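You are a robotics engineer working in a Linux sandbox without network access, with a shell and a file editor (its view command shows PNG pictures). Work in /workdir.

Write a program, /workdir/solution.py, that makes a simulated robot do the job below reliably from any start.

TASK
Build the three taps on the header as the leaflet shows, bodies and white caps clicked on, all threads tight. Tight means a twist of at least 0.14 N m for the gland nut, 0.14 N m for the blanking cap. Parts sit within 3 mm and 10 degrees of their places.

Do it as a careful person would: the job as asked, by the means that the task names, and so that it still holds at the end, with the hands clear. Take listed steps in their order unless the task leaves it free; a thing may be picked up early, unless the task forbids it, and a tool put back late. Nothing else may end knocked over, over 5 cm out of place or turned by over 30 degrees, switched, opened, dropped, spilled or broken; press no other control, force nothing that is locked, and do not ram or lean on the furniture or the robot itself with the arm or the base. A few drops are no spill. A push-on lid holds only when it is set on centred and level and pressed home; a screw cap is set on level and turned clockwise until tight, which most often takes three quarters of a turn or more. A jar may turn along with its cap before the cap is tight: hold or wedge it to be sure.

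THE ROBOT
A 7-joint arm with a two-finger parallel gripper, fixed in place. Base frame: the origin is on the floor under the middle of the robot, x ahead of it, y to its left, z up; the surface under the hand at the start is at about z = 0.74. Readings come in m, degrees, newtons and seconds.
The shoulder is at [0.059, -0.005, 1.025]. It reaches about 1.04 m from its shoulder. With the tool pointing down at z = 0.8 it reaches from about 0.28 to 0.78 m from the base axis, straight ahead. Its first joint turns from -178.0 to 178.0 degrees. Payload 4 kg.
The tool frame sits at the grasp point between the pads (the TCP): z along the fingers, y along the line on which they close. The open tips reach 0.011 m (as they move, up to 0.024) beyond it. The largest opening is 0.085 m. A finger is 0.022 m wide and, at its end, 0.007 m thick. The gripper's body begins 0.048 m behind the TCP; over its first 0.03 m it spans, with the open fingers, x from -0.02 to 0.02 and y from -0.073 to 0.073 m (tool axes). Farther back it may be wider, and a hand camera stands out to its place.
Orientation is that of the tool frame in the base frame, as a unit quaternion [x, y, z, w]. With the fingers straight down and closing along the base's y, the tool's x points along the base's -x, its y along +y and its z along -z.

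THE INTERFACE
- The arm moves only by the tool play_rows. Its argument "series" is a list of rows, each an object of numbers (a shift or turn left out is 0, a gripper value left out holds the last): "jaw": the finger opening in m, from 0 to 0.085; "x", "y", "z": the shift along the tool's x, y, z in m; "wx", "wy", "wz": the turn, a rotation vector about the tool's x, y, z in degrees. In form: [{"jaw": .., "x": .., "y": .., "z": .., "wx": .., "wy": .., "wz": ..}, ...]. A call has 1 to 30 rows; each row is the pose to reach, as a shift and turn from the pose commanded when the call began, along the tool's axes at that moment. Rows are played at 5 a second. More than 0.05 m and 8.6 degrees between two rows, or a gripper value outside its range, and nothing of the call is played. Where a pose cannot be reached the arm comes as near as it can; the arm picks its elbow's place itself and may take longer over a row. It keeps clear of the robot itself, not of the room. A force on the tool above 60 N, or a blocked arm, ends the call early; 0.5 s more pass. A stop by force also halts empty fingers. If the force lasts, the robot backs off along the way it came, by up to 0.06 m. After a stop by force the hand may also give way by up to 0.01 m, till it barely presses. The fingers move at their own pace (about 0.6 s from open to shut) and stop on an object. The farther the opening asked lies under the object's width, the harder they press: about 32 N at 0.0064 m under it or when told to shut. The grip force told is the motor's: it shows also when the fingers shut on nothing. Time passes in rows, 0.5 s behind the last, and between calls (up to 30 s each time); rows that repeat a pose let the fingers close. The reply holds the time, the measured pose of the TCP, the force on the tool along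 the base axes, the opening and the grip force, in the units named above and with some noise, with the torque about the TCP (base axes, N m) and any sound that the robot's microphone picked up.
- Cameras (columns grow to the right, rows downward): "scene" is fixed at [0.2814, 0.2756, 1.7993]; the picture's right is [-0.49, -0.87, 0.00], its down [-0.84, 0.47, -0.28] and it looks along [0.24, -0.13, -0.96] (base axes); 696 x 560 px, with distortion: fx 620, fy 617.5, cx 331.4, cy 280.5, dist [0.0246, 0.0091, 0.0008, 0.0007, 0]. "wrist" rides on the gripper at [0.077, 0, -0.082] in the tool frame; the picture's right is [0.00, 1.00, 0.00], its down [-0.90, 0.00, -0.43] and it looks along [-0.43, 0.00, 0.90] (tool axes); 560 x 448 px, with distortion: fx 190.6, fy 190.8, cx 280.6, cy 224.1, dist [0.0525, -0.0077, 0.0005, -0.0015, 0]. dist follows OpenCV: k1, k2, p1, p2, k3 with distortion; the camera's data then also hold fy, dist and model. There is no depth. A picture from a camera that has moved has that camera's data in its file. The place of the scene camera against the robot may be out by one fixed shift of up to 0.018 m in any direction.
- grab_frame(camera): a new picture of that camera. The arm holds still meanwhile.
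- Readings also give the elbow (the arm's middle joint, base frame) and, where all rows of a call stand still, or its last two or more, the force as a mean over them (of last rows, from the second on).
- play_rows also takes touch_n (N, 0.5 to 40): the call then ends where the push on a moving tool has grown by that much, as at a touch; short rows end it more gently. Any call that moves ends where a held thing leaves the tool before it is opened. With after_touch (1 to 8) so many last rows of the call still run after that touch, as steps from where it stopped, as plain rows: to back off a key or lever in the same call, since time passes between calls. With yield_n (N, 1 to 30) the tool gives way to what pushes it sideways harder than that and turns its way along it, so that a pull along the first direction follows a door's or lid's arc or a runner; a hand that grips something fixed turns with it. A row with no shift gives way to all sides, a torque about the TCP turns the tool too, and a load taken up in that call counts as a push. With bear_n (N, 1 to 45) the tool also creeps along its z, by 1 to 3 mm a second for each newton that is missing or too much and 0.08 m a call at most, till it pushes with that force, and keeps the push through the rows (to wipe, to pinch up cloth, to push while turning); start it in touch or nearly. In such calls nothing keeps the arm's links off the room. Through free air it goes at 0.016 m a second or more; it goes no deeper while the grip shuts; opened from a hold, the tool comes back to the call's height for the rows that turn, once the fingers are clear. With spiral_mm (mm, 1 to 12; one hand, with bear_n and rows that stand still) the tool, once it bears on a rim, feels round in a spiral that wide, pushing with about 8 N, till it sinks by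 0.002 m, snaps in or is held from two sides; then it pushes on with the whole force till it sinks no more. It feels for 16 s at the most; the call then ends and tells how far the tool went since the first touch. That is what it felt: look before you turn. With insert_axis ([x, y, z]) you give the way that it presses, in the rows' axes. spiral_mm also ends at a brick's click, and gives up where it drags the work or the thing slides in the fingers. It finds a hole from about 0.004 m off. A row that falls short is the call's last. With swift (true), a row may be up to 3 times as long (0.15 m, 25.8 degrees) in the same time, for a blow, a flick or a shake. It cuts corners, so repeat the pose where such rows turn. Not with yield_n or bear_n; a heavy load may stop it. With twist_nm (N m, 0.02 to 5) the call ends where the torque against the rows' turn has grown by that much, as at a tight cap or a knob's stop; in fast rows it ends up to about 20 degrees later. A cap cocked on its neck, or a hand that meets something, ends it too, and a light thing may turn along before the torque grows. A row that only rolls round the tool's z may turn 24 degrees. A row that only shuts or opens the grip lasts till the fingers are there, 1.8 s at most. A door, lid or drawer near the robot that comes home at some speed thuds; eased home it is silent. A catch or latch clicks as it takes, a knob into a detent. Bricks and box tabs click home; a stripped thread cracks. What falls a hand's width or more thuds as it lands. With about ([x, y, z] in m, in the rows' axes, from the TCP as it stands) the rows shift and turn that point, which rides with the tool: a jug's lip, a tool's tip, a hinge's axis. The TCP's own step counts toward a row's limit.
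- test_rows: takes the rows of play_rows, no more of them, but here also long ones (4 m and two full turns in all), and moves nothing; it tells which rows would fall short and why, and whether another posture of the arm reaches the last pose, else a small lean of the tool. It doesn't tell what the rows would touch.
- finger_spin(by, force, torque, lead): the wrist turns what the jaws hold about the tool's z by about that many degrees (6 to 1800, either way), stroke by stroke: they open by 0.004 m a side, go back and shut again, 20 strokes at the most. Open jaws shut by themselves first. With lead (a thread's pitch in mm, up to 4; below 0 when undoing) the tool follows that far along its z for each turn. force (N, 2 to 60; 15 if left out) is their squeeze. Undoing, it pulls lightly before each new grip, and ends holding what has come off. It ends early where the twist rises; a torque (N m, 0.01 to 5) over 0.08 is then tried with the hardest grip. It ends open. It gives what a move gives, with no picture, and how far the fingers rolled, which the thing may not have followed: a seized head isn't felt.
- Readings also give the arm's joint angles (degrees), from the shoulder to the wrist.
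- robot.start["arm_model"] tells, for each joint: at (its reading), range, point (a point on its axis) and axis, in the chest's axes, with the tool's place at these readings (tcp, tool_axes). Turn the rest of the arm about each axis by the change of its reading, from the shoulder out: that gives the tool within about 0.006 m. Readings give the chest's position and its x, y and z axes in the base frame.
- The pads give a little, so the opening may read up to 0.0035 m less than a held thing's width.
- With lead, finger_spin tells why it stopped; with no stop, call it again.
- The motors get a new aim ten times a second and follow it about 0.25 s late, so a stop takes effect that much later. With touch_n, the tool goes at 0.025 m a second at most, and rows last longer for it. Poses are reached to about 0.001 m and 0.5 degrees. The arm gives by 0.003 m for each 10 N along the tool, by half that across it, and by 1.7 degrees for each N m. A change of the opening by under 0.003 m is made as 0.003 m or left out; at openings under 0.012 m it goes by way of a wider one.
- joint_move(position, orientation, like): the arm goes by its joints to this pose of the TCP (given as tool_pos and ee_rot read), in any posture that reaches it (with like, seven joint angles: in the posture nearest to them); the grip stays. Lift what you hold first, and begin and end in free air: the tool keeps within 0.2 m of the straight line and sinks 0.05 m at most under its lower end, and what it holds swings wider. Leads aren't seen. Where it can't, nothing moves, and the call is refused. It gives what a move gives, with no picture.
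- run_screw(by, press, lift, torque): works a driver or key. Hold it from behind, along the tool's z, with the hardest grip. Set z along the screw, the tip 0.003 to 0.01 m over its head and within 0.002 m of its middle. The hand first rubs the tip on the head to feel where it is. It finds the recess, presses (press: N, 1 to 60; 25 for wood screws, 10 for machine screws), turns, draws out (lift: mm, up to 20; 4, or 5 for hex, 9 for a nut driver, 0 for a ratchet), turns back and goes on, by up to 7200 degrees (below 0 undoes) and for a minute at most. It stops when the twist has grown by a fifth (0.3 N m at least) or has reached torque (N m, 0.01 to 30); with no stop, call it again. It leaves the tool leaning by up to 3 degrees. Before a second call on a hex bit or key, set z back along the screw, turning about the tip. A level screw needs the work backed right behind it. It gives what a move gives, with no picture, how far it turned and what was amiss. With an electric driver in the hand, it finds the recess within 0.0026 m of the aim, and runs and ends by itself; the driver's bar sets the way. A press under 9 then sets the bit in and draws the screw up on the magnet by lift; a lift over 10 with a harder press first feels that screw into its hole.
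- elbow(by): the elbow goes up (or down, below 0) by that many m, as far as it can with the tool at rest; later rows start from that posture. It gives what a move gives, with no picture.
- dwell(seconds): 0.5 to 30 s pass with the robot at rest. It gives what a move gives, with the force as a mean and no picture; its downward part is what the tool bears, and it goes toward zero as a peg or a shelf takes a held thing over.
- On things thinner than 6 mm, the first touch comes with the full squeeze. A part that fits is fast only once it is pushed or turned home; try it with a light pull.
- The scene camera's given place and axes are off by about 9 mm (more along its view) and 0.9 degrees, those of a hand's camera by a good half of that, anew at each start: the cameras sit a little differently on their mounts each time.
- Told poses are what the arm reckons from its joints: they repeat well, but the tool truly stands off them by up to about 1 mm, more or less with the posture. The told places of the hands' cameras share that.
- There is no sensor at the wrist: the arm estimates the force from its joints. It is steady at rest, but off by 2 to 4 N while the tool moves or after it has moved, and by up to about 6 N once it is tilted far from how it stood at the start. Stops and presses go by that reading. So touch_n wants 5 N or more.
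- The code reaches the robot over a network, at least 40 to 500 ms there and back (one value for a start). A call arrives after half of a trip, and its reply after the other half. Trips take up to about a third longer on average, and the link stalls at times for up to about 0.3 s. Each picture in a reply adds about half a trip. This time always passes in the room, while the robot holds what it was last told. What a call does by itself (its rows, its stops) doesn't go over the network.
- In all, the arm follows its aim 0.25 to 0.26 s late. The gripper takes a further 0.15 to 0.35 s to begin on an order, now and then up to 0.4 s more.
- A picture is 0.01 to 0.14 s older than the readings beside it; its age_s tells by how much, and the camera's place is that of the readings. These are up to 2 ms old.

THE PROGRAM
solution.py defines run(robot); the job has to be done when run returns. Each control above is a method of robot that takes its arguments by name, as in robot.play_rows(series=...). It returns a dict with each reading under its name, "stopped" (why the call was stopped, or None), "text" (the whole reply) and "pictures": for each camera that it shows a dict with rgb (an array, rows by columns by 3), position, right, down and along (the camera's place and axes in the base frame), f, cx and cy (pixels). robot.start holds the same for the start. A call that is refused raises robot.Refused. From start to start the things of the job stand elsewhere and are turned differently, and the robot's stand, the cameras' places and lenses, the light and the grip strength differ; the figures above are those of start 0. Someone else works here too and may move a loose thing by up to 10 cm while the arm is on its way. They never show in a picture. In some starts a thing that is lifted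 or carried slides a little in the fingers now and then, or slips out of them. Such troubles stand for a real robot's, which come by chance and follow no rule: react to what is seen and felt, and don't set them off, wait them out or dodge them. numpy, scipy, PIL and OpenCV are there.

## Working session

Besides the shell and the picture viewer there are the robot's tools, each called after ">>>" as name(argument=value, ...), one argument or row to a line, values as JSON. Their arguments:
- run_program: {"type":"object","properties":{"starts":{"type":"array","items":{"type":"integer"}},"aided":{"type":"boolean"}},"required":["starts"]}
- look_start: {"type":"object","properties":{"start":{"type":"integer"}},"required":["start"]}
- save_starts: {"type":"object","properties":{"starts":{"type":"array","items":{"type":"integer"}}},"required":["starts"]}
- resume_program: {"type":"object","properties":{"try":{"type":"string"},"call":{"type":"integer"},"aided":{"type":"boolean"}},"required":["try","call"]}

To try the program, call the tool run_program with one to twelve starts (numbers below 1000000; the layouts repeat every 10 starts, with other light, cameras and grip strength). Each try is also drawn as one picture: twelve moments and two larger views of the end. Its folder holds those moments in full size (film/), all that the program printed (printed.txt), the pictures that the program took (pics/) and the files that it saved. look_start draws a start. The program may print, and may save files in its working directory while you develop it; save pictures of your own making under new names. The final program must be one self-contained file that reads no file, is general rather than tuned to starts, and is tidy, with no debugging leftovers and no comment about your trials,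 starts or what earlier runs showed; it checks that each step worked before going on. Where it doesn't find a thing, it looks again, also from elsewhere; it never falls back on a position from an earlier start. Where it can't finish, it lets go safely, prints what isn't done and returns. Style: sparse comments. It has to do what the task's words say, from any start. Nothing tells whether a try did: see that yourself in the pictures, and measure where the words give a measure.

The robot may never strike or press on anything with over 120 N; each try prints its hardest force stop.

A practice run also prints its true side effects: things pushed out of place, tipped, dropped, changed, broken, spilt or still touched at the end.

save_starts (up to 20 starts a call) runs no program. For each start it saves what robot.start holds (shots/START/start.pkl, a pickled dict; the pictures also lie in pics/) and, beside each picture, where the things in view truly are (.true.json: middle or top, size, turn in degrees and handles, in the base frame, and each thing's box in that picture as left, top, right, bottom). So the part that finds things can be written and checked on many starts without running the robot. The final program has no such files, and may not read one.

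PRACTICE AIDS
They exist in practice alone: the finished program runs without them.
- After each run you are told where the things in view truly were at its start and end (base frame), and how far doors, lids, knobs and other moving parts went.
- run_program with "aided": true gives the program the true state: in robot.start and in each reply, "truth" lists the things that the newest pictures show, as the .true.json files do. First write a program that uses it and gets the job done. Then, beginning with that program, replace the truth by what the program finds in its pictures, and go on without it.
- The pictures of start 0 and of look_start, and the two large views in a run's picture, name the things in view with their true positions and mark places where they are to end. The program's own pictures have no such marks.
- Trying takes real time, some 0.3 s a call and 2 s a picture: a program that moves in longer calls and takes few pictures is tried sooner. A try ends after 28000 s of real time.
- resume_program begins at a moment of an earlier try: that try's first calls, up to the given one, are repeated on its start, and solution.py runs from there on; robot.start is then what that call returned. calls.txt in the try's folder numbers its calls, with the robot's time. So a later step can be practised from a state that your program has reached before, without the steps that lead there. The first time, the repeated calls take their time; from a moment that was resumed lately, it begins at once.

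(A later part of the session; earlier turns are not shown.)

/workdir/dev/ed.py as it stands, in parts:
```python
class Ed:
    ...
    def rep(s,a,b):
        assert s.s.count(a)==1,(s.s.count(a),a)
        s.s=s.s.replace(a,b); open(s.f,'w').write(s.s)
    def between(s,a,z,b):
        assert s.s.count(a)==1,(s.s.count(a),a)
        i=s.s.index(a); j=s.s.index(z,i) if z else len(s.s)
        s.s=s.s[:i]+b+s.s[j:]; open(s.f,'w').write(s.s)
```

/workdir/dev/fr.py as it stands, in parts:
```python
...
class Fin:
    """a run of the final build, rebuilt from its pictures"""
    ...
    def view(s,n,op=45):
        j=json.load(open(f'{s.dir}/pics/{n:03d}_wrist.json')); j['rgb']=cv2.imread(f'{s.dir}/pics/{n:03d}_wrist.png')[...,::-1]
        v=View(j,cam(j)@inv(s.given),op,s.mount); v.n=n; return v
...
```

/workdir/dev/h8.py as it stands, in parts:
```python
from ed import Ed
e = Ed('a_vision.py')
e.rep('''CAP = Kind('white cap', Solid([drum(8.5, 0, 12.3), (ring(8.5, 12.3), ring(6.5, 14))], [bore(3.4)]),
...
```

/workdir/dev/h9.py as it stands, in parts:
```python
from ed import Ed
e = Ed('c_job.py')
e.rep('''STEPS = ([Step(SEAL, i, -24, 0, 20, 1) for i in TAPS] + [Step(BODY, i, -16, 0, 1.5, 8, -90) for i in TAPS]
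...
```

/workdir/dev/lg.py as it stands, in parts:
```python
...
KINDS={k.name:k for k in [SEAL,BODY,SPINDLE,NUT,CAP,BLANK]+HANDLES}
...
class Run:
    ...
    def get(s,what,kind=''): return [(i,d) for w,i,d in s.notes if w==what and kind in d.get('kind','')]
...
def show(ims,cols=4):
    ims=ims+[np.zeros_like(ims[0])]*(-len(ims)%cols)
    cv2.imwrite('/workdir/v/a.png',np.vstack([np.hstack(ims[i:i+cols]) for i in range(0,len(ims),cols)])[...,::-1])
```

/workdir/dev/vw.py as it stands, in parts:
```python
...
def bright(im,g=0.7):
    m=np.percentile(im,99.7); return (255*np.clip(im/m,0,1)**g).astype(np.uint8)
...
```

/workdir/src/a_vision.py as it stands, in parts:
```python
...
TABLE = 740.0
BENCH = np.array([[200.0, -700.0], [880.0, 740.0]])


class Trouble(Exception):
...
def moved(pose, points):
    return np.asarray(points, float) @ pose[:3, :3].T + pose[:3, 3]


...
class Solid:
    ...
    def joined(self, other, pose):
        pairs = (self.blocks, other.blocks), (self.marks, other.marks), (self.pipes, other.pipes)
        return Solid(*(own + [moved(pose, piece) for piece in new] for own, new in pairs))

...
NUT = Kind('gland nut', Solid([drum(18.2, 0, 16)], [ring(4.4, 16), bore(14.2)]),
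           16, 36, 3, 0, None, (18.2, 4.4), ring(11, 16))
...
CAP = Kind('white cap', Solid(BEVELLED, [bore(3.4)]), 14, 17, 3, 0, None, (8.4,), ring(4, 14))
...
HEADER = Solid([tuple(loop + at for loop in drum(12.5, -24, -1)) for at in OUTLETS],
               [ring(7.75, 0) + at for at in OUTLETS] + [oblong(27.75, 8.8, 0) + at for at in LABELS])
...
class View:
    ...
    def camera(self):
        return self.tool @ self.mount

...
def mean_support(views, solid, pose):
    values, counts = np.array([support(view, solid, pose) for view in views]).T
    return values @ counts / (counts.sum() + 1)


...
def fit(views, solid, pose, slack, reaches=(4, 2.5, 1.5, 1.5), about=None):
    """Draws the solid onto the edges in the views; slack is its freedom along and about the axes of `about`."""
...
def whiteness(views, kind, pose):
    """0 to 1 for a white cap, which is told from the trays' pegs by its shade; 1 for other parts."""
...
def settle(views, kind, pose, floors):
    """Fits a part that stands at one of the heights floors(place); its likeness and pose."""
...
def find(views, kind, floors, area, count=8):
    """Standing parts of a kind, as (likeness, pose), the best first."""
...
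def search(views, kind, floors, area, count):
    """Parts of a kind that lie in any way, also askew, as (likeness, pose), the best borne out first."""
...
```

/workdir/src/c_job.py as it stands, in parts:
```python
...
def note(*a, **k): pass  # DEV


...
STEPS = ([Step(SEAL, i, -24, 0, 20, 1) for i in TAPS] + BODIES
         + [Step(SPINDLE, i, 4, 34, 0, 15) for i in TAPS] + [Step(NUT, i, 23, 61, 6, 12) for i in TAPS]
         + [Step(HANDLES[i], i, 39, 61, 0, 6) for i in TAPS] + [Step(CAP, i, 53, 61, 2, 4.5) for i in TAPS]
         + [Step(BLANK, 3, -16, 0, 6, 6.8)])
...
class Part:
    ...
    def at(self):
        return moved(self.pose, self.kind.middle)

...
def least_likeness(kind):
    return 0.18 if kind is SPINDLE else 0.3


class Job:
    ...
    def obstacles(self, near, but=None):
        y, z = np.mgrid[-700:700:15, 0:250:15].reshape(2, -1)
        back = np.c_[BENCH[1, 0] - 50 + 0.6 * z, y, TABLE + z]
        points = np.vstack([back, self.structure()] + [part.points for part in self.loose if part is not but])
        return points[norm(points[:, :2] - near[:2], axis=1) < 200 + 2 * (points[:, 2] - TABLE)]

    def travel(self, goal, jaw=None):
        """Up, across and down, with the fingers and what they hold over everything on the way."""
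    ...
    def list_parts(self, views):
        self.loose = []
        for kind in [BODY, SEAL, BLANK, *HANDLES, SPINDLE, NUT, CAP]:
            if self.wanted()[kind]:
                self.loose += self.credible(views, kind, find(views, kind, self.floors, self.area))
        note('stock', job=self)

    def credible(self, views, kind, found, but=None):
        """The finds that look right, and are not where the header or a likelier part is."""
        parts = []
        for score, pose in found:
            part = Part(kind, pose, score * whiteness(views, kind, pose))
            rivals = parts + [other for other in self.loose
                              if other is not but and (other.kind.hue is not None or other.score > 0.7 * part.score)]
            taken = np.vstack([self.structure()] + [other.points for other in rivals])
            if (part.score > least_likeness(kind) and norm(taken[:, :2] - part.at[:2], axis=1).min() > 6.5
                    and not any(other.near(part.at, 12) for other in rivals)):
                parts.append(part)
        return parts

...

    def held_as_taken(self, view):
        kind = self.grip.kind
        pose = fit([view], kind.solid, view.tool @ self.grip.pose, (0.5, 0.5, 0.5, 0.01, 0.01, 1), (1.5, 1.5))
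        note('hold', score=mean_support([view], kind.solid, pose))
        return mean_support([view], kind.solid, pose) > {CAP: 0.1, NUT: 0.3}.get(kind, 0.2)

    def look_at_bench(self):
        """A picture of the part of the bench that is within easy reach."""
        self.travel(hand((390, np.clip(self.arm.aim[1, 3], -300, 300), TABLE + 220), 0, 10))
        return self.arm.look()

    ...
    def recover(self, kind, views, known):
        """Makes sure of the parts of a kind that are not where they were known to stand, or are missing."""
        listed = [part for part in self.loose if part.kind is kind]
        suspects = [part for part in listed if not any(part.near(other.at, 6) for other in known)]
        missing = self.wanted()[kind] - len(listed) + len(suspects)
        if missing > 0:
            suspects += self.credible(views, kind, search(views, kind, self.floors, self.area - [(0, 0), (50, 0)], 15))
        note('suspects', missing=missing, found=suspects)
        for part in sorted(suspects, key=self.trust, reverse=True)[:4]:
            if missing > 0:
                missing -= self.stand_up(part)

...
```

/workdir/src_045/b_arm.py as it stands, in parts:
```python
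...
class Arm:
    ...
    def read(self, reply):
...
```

View /workdir/v/a.png

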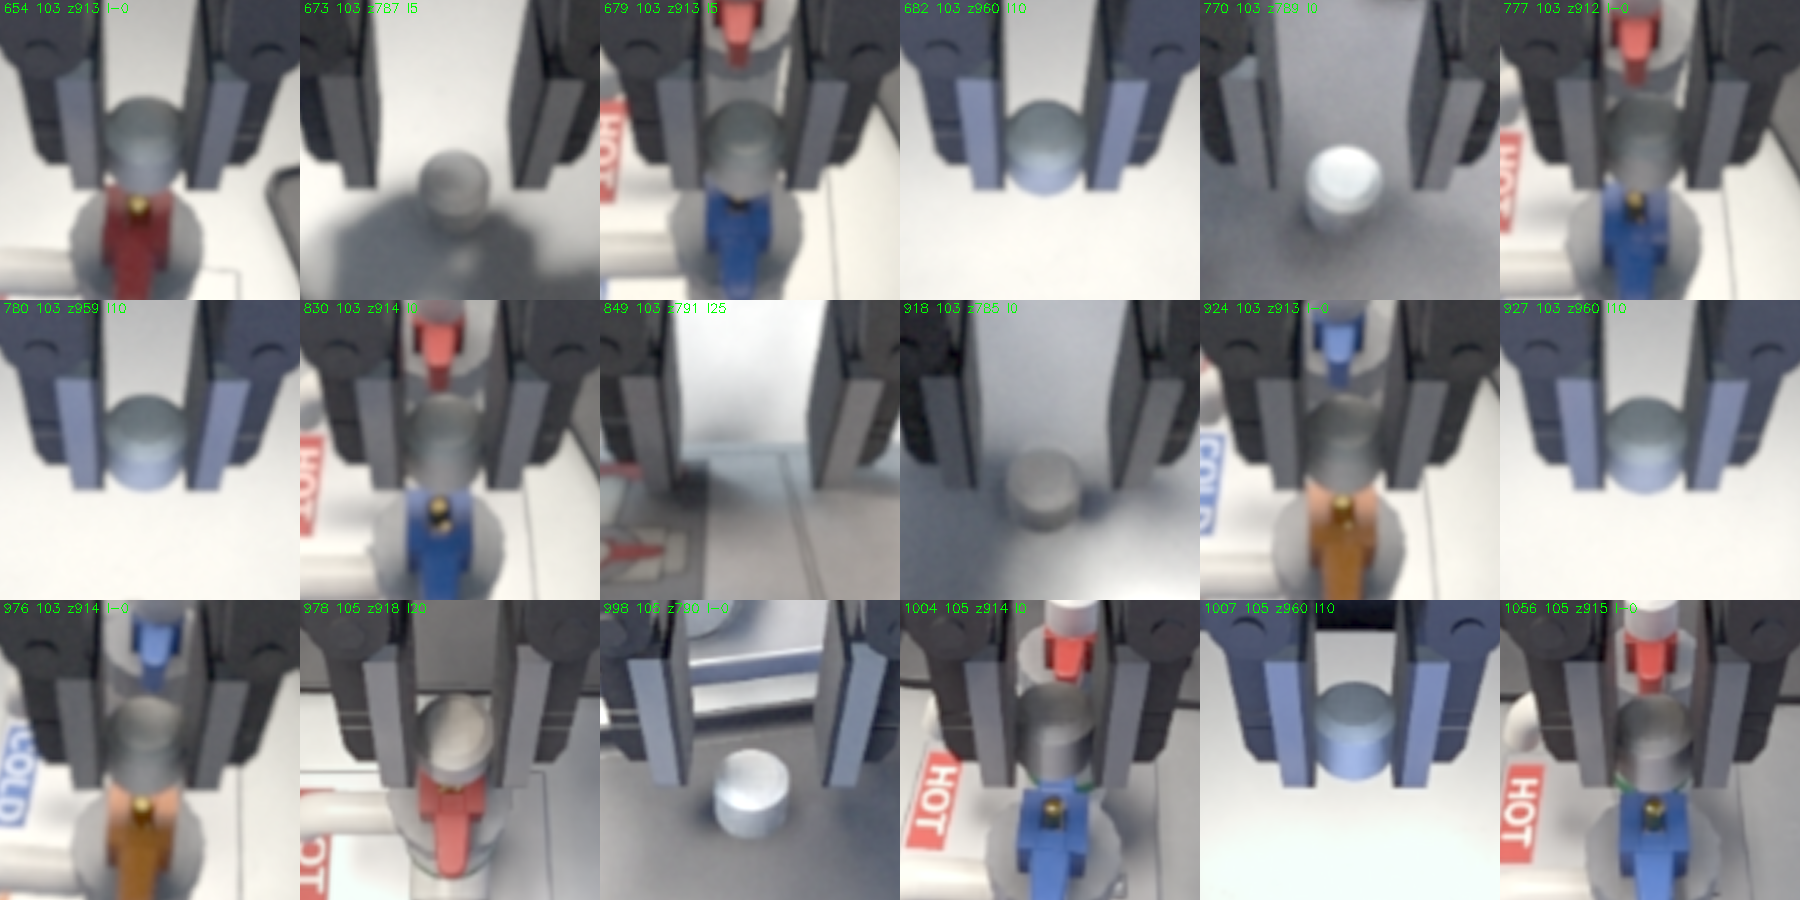

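```bash
cd /workdir/dev && cat > y8.py <<'E'
from fr import *
import re
r=Fin(46,103)
j=Job.__new__(Job); j.header=r.header; j.area=BENCH.copy(); j.done=STEPS[:16]; j.loose=[]; j.doubted=[]
b=HEADER
for s in STEPS[:17]: b=b.joined(s.kind.solid,s.place)
j.built=j.building=b
vs=[r.view(n,0) for n in (789,791,793,795,797,799,801,803)]
for v in vs: print(v.n,v.tool[:3,3])
j.list_parts(vs)
for p in j.loose: print(p.kind.name,'%.2f'%p.score,p.at)
ims=[]
for n in (843,845,849):
    v=r.view(n,27 if n==849 else 45); print(n,v.tool[:3,3],v.camera[:3,3]); ims.append(bright(v.rgb,.6))
for p in j.loose:
    if p.kind is CAP:
        for n in (843,845,849):
            v=r.view(n,27 if n==849 else 45); s,q=settle([v],CAP,p.pose,j.floors); print(p.at,n,'%.2f'%s,'white %.2f'%whiteness([v],CAP,q),q[:3,3])
show(ims,3)
for d in sorted(glob.glob('/workdir/runs/0[34]*')):
    if not glob.glob(d+'/**/log.pkl',recursive=True): continue
    L=open(d+'/printed.txt').read().splitlines()
    for i,l in enumerate(L):
        if 'has slid' in l: print(d[-12:],l[:30],L[i-1][:30])
E
python y8.py; cd ..; python3 - <<'E'
import glob,re,collections,numpy as np
sc=collections.defaultdict(list)
for f in sorted(glob.glob('/workdir/runs/0[34]*/printed.txt')):
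    kind=None
    for l in open(f):
        m=re.search(r'=========== (.*) on the',l)
        if m: kind=m.group(1).split()[-1] if 'blank' not in m.group(1) else 'blank'
        m=re.search(r'hold score=(-?[\d.]+)',l)
        if m and kind: sc['hold',kind].append(float(m.group(1)))
        m=re.search(r'  pick #\d+ (-?[\d.]+)',l)
        if m and kind: sc['pick',kind].append(float(m.group(1)))
        if l.startswith('  sight') and kind: sc['sight',kind].append(max(float(x) for x in re.findall(r'(-?\d\.\d\d)\[',l)))
for k,v in sorted(sc.items()): print(k,len(v),np.sort(v)[:12],np.percentile(v,[25,50]).round(2))
E
```

```text
789 [495.9 -48.2 929.6]
791 [ 635.6 -101.2  929.6]
793 [608.2 -62.6 910.5]
795 [ 591.9 -428.   965. ]
797 [ 592.9 -255.7  965.5]
799 [592.6 -83.5 965.1]
801 [593.5  88.5 964.8]
803 [592.8 260.6 964.5]
blanking cap 0.80 [598.  267.  755.3]
white cap 0.39 [ 424.5 -158.7  747.3]
843 [ 795.  -204.6  833.9] [ 833.7 -232.5  935.2]
845 [ 765.6 -261.3  834.9] [ 804.1 -289.7  936.1]
849 [ 835.4 -241.8  790.9] [ 864.7 -247.6  898.8]
[ 424.5 -158.7  747.3] 843 0.00 white 0.00 [ 424.5 -158.7  740.3]
[ 424.5 -158.7  747.3] 845 0.00 white 0.00 [ 424.5 -158.7  740.3]
[ 424.5 -158.7  747.3] 849 0.00 white 0.00 [ 424.5 -158.7  740.3]
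/031_start53 white cap on the COLD outlet:    hold score=0.07
/031_start60 gland nut on the COLD outlet:    hold score=-0.01
/031_start60 white cap on the RINSE outlet:   hold score=-0.10
/036_start78 white cap on the COLD outlet:    hold score=-0.07
/037_start86 white cap on the HOT outlet: i   hold score=-0.18
/037_start87 white cap on the HOT outlet: i   hold score=0.10
/037_start88 gland nut on the HOT outlet: i   hold score=0.03
038_start203 white cap on the RINSE outlet:   hold score=-0.20
/038_start99 gland nut on the HOT outlet: i   hold score=0.21
/040_start91 gland nut on the COLD outlet:    hold score=0.09
044_start211 spindle on the COLD outlet: it   hold score=0.17
045_start207 white cap on the COLD outlet:    hold score=-0.22
045_start209 body on the RINSE outlet: it h   hold score=0.08
045_start213 white cap on the COLD outlet:    hold score=0.10
('hold', 'blank') 73 [0.37 0.38 0.45 0.46 0.48 0.48 0.49 0.49 0.5  0.51 0.52 0.52] [0.57 0.61]
('hold', 'body') 249 [0.08 0.32 0.38 0.38 0.39 0.41 0.41 0.42 0.42 0.43 0.43 0.43] [0.5  0.54]
('hold', 'cap') 229 [-0.22 -0.2  -0.18 -0.1  -0.07  0.07  0.1   0.1   0.1   0.1   0.11  0.12] [0.24 0.34]
('hold', 'handle') 216 [0.38 0.39 0.4  0.41 0.41 0.42 0.43 0.43 0.43 0.44 0.44 0.44] [0.49 0.55]
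('hold', 'nut') 249 [-0.01  0.03  0.09  0.21  0.23  0.31  0.34  0.34  0.36  0.36  0.36  0.36] [0.45 0.51]
('hold', 'seal') 266 [0.27 0.37 0.37 0.41 0.41 0.42 0.42 0.42 0.42 0.44 0.44 0.44] [0.52 0.56]
('hold', 'spindle') 253 [0.17 0.21 0.22 0.26 0.27 0.31 0.32 0.32 0.33 0.33 0.34 0.34] [0.45 0.51]
('pick', 'blank') 69 [0.49 0.51 0.52 0.54 0.56 0.57 0.58 0.58 0.59 0.6  0.6  0.6 ] [0.64 0.68]
('pick', 'body') 274 [-0.02  0.02  0.03  0.17  0.22  0.33  0.38  0.4   0.42  0.42  0.42  0.42] [0.53 0.58]
('pick', 'cap') 255 [-0.06 -0.06 -0.06  0.04  0.04  0.13  0.25  0.28  0.28  0.33  0.38  0.38] [0.52 0.61]
('pick', 'handle') 224 [-0.    0.44  0.45  0.46  0.46  0.47  0.49  0.49  0.49  0.5   0.5   0.5 ] [0.56 0.6 ]
('pick', 'nut') 259 [-0.06 -0.04 -0.03 -0.02  0.04  0.5   0.52  0.52  0.53  0.53  0.53  0.54] [0.62 0.66]
('pick', 'seal') 278 [ 0.    0.    0.    0.   -0.   -0.   -0.   -0.    0.26  0.41  0.41  0.42] [0.62 0.67]
('pick', 'spindle') 259 [0.21 0.21 0.25 0.26 0.26 0.27 0.29 0.3  0.31 0.31 0.32 0.32] [0.4  0.45]
('sight', 'blank') 69 [0.66 0.72 0.73 0.76 0.76 0.77 0.77 0.77 0.77 0.77 0.77 0.78] [0.79 0.8 ]
('sight', 'body') 283 [0.08 0.09 0.09 0.11 0.12 0.13 0.15 0.16 0.32 0.43 0.47 0.48] [0.7  0.79]
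('sight', 'cap') 264 [0.26 0.26 0.28 0.29 0.29 0.29 0.3  0.3  0.33 0.33 0.34 0.34] [0.5  0.85]
('sight', 'handle') 224 [0.51 0.55 0.56 0.56 0.56 0.57 0.57 0.57 0.57 0.59 0.59 0.59] [0.67 0.71]
('sight', 'nut') 259 [0.47 0.49 0.51 0.52 0.53 0.53 0.53 0.54 0.54 0.54 0.55 0.55] [0.79 0.83]
('sight', 'seal') 278 [0.58 0.68 0.69 0.71 0.71 0.71 0.72 0.72 0.73 0.73 0.73 0.74] [0.8  0.83]
('sight', 'spindle') 259 [0.34 0.34 0.34 0.34 0.34 0.35 0.35 0.35 0.36 0.36 0.36 0.36] [0.4  0.43]
```

View /workdir/v/a.png

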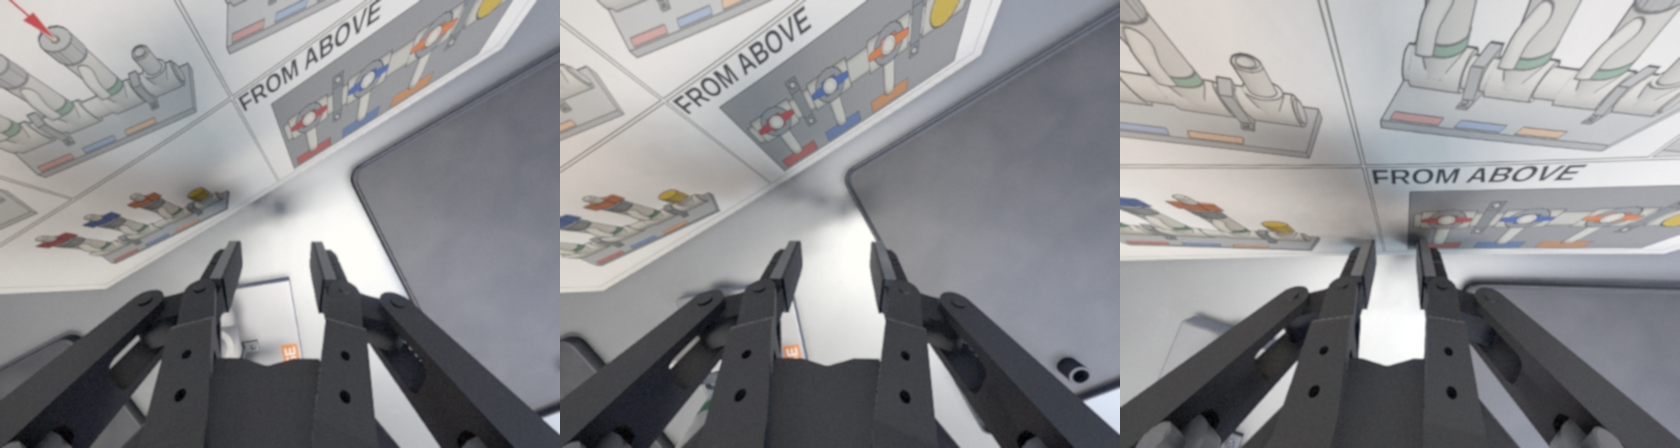

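```bash
cd /workdir/dev && cat > y9.py <<'E'
from fr import *
import re
for f in sorted(glob.glob('/workdir/runs/0[34]*/printed.txt')):
    for l in open(f):
        if l.startswith('  stock'):
            for k,s,x,y in re.findall(r'(\w{3})(\d\.\d\d)\((-?\d+),(-?\d+)\)',l):
                if int(x)>806: print(f.split('/')[-2],k,s,x,y)
r=Fin(46,103)
j=Job.__new__(Job); j.header=r.header; j.area=BENCH.copy(); j.done=STEPS[:16]; j.loose=[]; j.doubted=[]
b=HEADER
for s in STEPS[:17]: b=b.joined(s.kind.solid,s.place)
j.built=j.building=b
vs=[r.view(n,45) for n in (789,791)]+[r.view(n,0) for n in (795,797,799,801,803,805)]
j.list_parts(vs)
for p in j.loose: print(p.kind.name,'%.2f'%p.score,p.at)
for s,p in find(vs,CAP,j.floors,BENCH): print('%.2f w %.2f'%(s,whiteness(vs,CAP,p)),p[:3,3])
for n in (807,809,811,814,816,818,820,824): print(n,r.view(n).camera[:3,3],r.view(n).tool[:3,3])
for n in (843,845):
    v=r.view(n); at=np.array([845,-245,747.])
    print(n,[('%.2f'%s,p[:3,3]) for s,p in find([v],CAP,j.floors,(at-40,at+40),3)])
def hold(v,kind,g):
    pose = fit([v], kind.solid, v.tool @ g, (0.5, 0.5, 0.5, 0.01, 0.01, 1), (1.5, 1.5))
    return mean_support([v], kind.solid, pose)
for d in sorted(glob.glob('/workdir/runs/0[34]*')):
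    if not glob.glob(d+'/**/log.pkl',recursive=True): continue
    L=open(d+'/printed.txt').read().splitlines()
    for i,l in enumerate(L):
        if 'has slid' in l:
            n,st=d.split('/')[-1].split('_start'); R=Run(n,st); c=int(re.search(r'#(\d+)',L[i+1]).group(1))
            pl=[e for k,e in R.get('plan') if k<c][-1]; g=inv(pl['tool'])@pl['pose']; kind=KINDS[pl['kind']]
            v0=R.view(c); v1=R.view([p for p in R.pics if p>c][0])
            mid=moved(v1.tool@g,kind.middle)
            t=[(np.array(t['centre'])*1000-mid,t['tilt']) for t in v1.truth or [] if norm(np.array(t['centre'])*1000-mid)<30]
            print(d[-12:],kind.name,'%.2f -> bench %.2f'%(hold(v0,kind,g),hold(v1,kind,g)),t)
E
python y9.py
```

```text
031_start52 whi 0.31 858 -21
031_start52 whi 0.31 858 -21
031_start52 whi 0.33 858 -22
031_start54 whi 0.30 859 -20
031_start54 whi 0.30 860 -20
031_start56 whi 0.33 861 -35
031_start59 whi 0.33 847 -48
031_start60 whi 0.32 854 157
031_start60 whi 0.30 853 158
031_start60 whi 0.30 853 158
032_start52 whi 0.32 858 -21
032_start52 whi 0.32 858 -21
035_start70 whi 0.32 854 157
035_start70 whi 0.32 854 157
035_start70 whi 0.34 855 157
035_start70 whi 0.31 854 157
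036_start70 whi 0.34 854 157
036_start76 whi 0.31 862 -35
036_start76 whi 0.31 862 -35
037_start86 whi 0.31 861 -34
037_start88 whi 0.30 854 131
037_start91 whi 0.33 852 148
038_start200 whi 0.32 854 158
038_start203 whi 0.30 850 -243
043_start91 whi 0.31 851 148
044_start218 whi 0.34 853 132
044_start218 whi 0.35 853 132
045_start222 ora 0.31 811 -213
045_start222 whi 0.32 859 -22
blanking cap 0.79 [598.4 266.7 755.3]
white cap 0.39 [ 424.5 -158.7  747.3]
white cap 0.34 [ 847.5 -241.7  751.3]
0.51 w 0.01 [ 519.5 -405.6  744.3]
0.48 w 0.04 [ 520.1 -485.7  744.3]
0.39 w 0.03 [ 519.8 -327.   744.3]
0.39 w 1.00 [ 424.5 -158.7  740.3]
0.34 w 1.00 [ 847.5 -241.7  744.3]
0.30 w 0.14 [426.5  21.7 744.3]
0.14 w 1.00 [504.5 -50.2 750.8]
0.09 w 0.22 [492.6  53.7 740.3]
807 [ 425.5 -158.3  935.3] [393.5 -93.3 849.9]
809 [501.9 -81.2 935.4] [454.9 -26.4 849.8]
811 [ 318.5 -187.8  935.4] [ 305.3 -116.7  849.9]
814 [ 520.7 -214.   935.6] [ 561.1 -154.3  849.9]
816 [368.6 -62.9 935.2] [303.8 -94.5 849.4]
818 [ 419.4 -162.6  919.9] [ 348.4 -175.8  834.3]
820 [ 438.3 -226.3  920.5] [ 367.4 -239.6  834.9]
824 [ 484.9 -131.6  874.7] [ 420.1 -163.3  789. ]
843 [('0.44', array([ 821. , -225.2,  744.3])), ('0.38', array([ 850.4, -242.8,  744.3])), ('0.25', array([ 858.8, -281.9,  740.3]))]
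845 [('0.26', array([ 861.9, -282.1,  744.3])), ('0.25', array([ 861.5, -257.5,  744.3])), ('0.17', array([ 822.7, -250.9,  740.3]))]
/031_start53 white cap 0.07 -> bench 0.44 [(array([-0.1,  0.1,  0.8]), 10)]
/031_start60 gland nut -0.01 -> bench 0.04 [(array([-3.1, -0. ,  3.9]), 2)]
/031_start60 white cap -0.08 -> bench -0.00 []
/036_start78 white cap -0.08 -> bench -0.10 []
/037_start86 white cap -0.18 -> bench -0.16 []
/037_start87 white cap 0.10 -> bench 0.17 [(array([ 0.3, -0.4,  3.2]), 7)]
/037_start88 gland nut 0.03 -> bench 0.05 []
038_start203 white cap -0.21 -> bench -0.11 [(array([-2.5, -0.4,  3.4]), 16)]
/038_start99 gland nut 0.59 -> bench 0.63 [(array([-0.6, -0.4,  1.4]), 10)]
/040_start91 gland nut 0.39 -> bench 0.54 [(array([-0. , -0.5,  2.4]), 10)]
044_start211 spindle 0.18 -> bench 0.58 [(array([ 2.3, -0.3, -8.9]), 10)]
045_start207 white cap -0.23 -> bench -0.13 []
045_start209 body 0.08 -> bench 0.17 []
045_start213 white cap 0.10 -> bench 0.49 [(array([-0.4,  0.1, -0. ]), 10)]
```

```bash
cd /workdir/dev && python - <<'E'
from ed import Ed
a=Ed('a_vision.py')
a.rep("BENCH = np.array([[200.0, -700.0], [880.0, 740.0]])\n","BENCH = np.array([[200.0, -700.0], [880.0, 740.0]])\nBACK = 830.0  # beyond this, the leaflet may stand\n")
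c=Ed('c_job.py')
c.rep("np.c_[BENCH[1, 0] - 50 + 0.6 * z,","np.c_[BACK + 0.6 * z,")
c.rep("""            suspects += self.credible(views, kind, search(views, kind, self.floors, self.area - [(0, 0), (50, 0)], 15))""",
"""            area = np.minimum(self.area, (BACK, np.inf))
            suspects += self.credible(views, kind, search(views, kind, self.floors, area, 15))""")
c.rep("""            if (part.score > least_likeness(kind) and norm(taken""","""            least = least_likeness(kind) if part.at[0] < BACK else 0.48  # the leaflet's drawings resemble parts
            if (part.score > least and norm(taken""")
c.between("    def held_as_taken(self, view):","    def look_at_bench(self):","""    def hold_match(self, view):
        solid = self.grip.kind.solid
        pose = fit([view], solid, view.tool @ self.grip.pose, (0.5, 0.5, 0.5, 0.01, 0.01, 1), (1.5, 1.5))
        note('hold', score=mean_support([view], solid, pose))
        return mean_support([view], solid, pose)

    def held_as_taken(self, view):
        kind = self.grip.kind
        if self.hold_match(view) > {CAP: 0.1, NUT: 0.3}.get(kind, 0.2):
            return True
        if kind is CAP and self.hold_match(self.look_at_bench()) > 0.3:  # it shows better against the bare bench
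            self.travel(view.tool)
            return True
        return False

""")
E
cd .. && src/final && python -m py_compile solution.py && cp -r src src_048
```

```text
unused run
1589 lines
```

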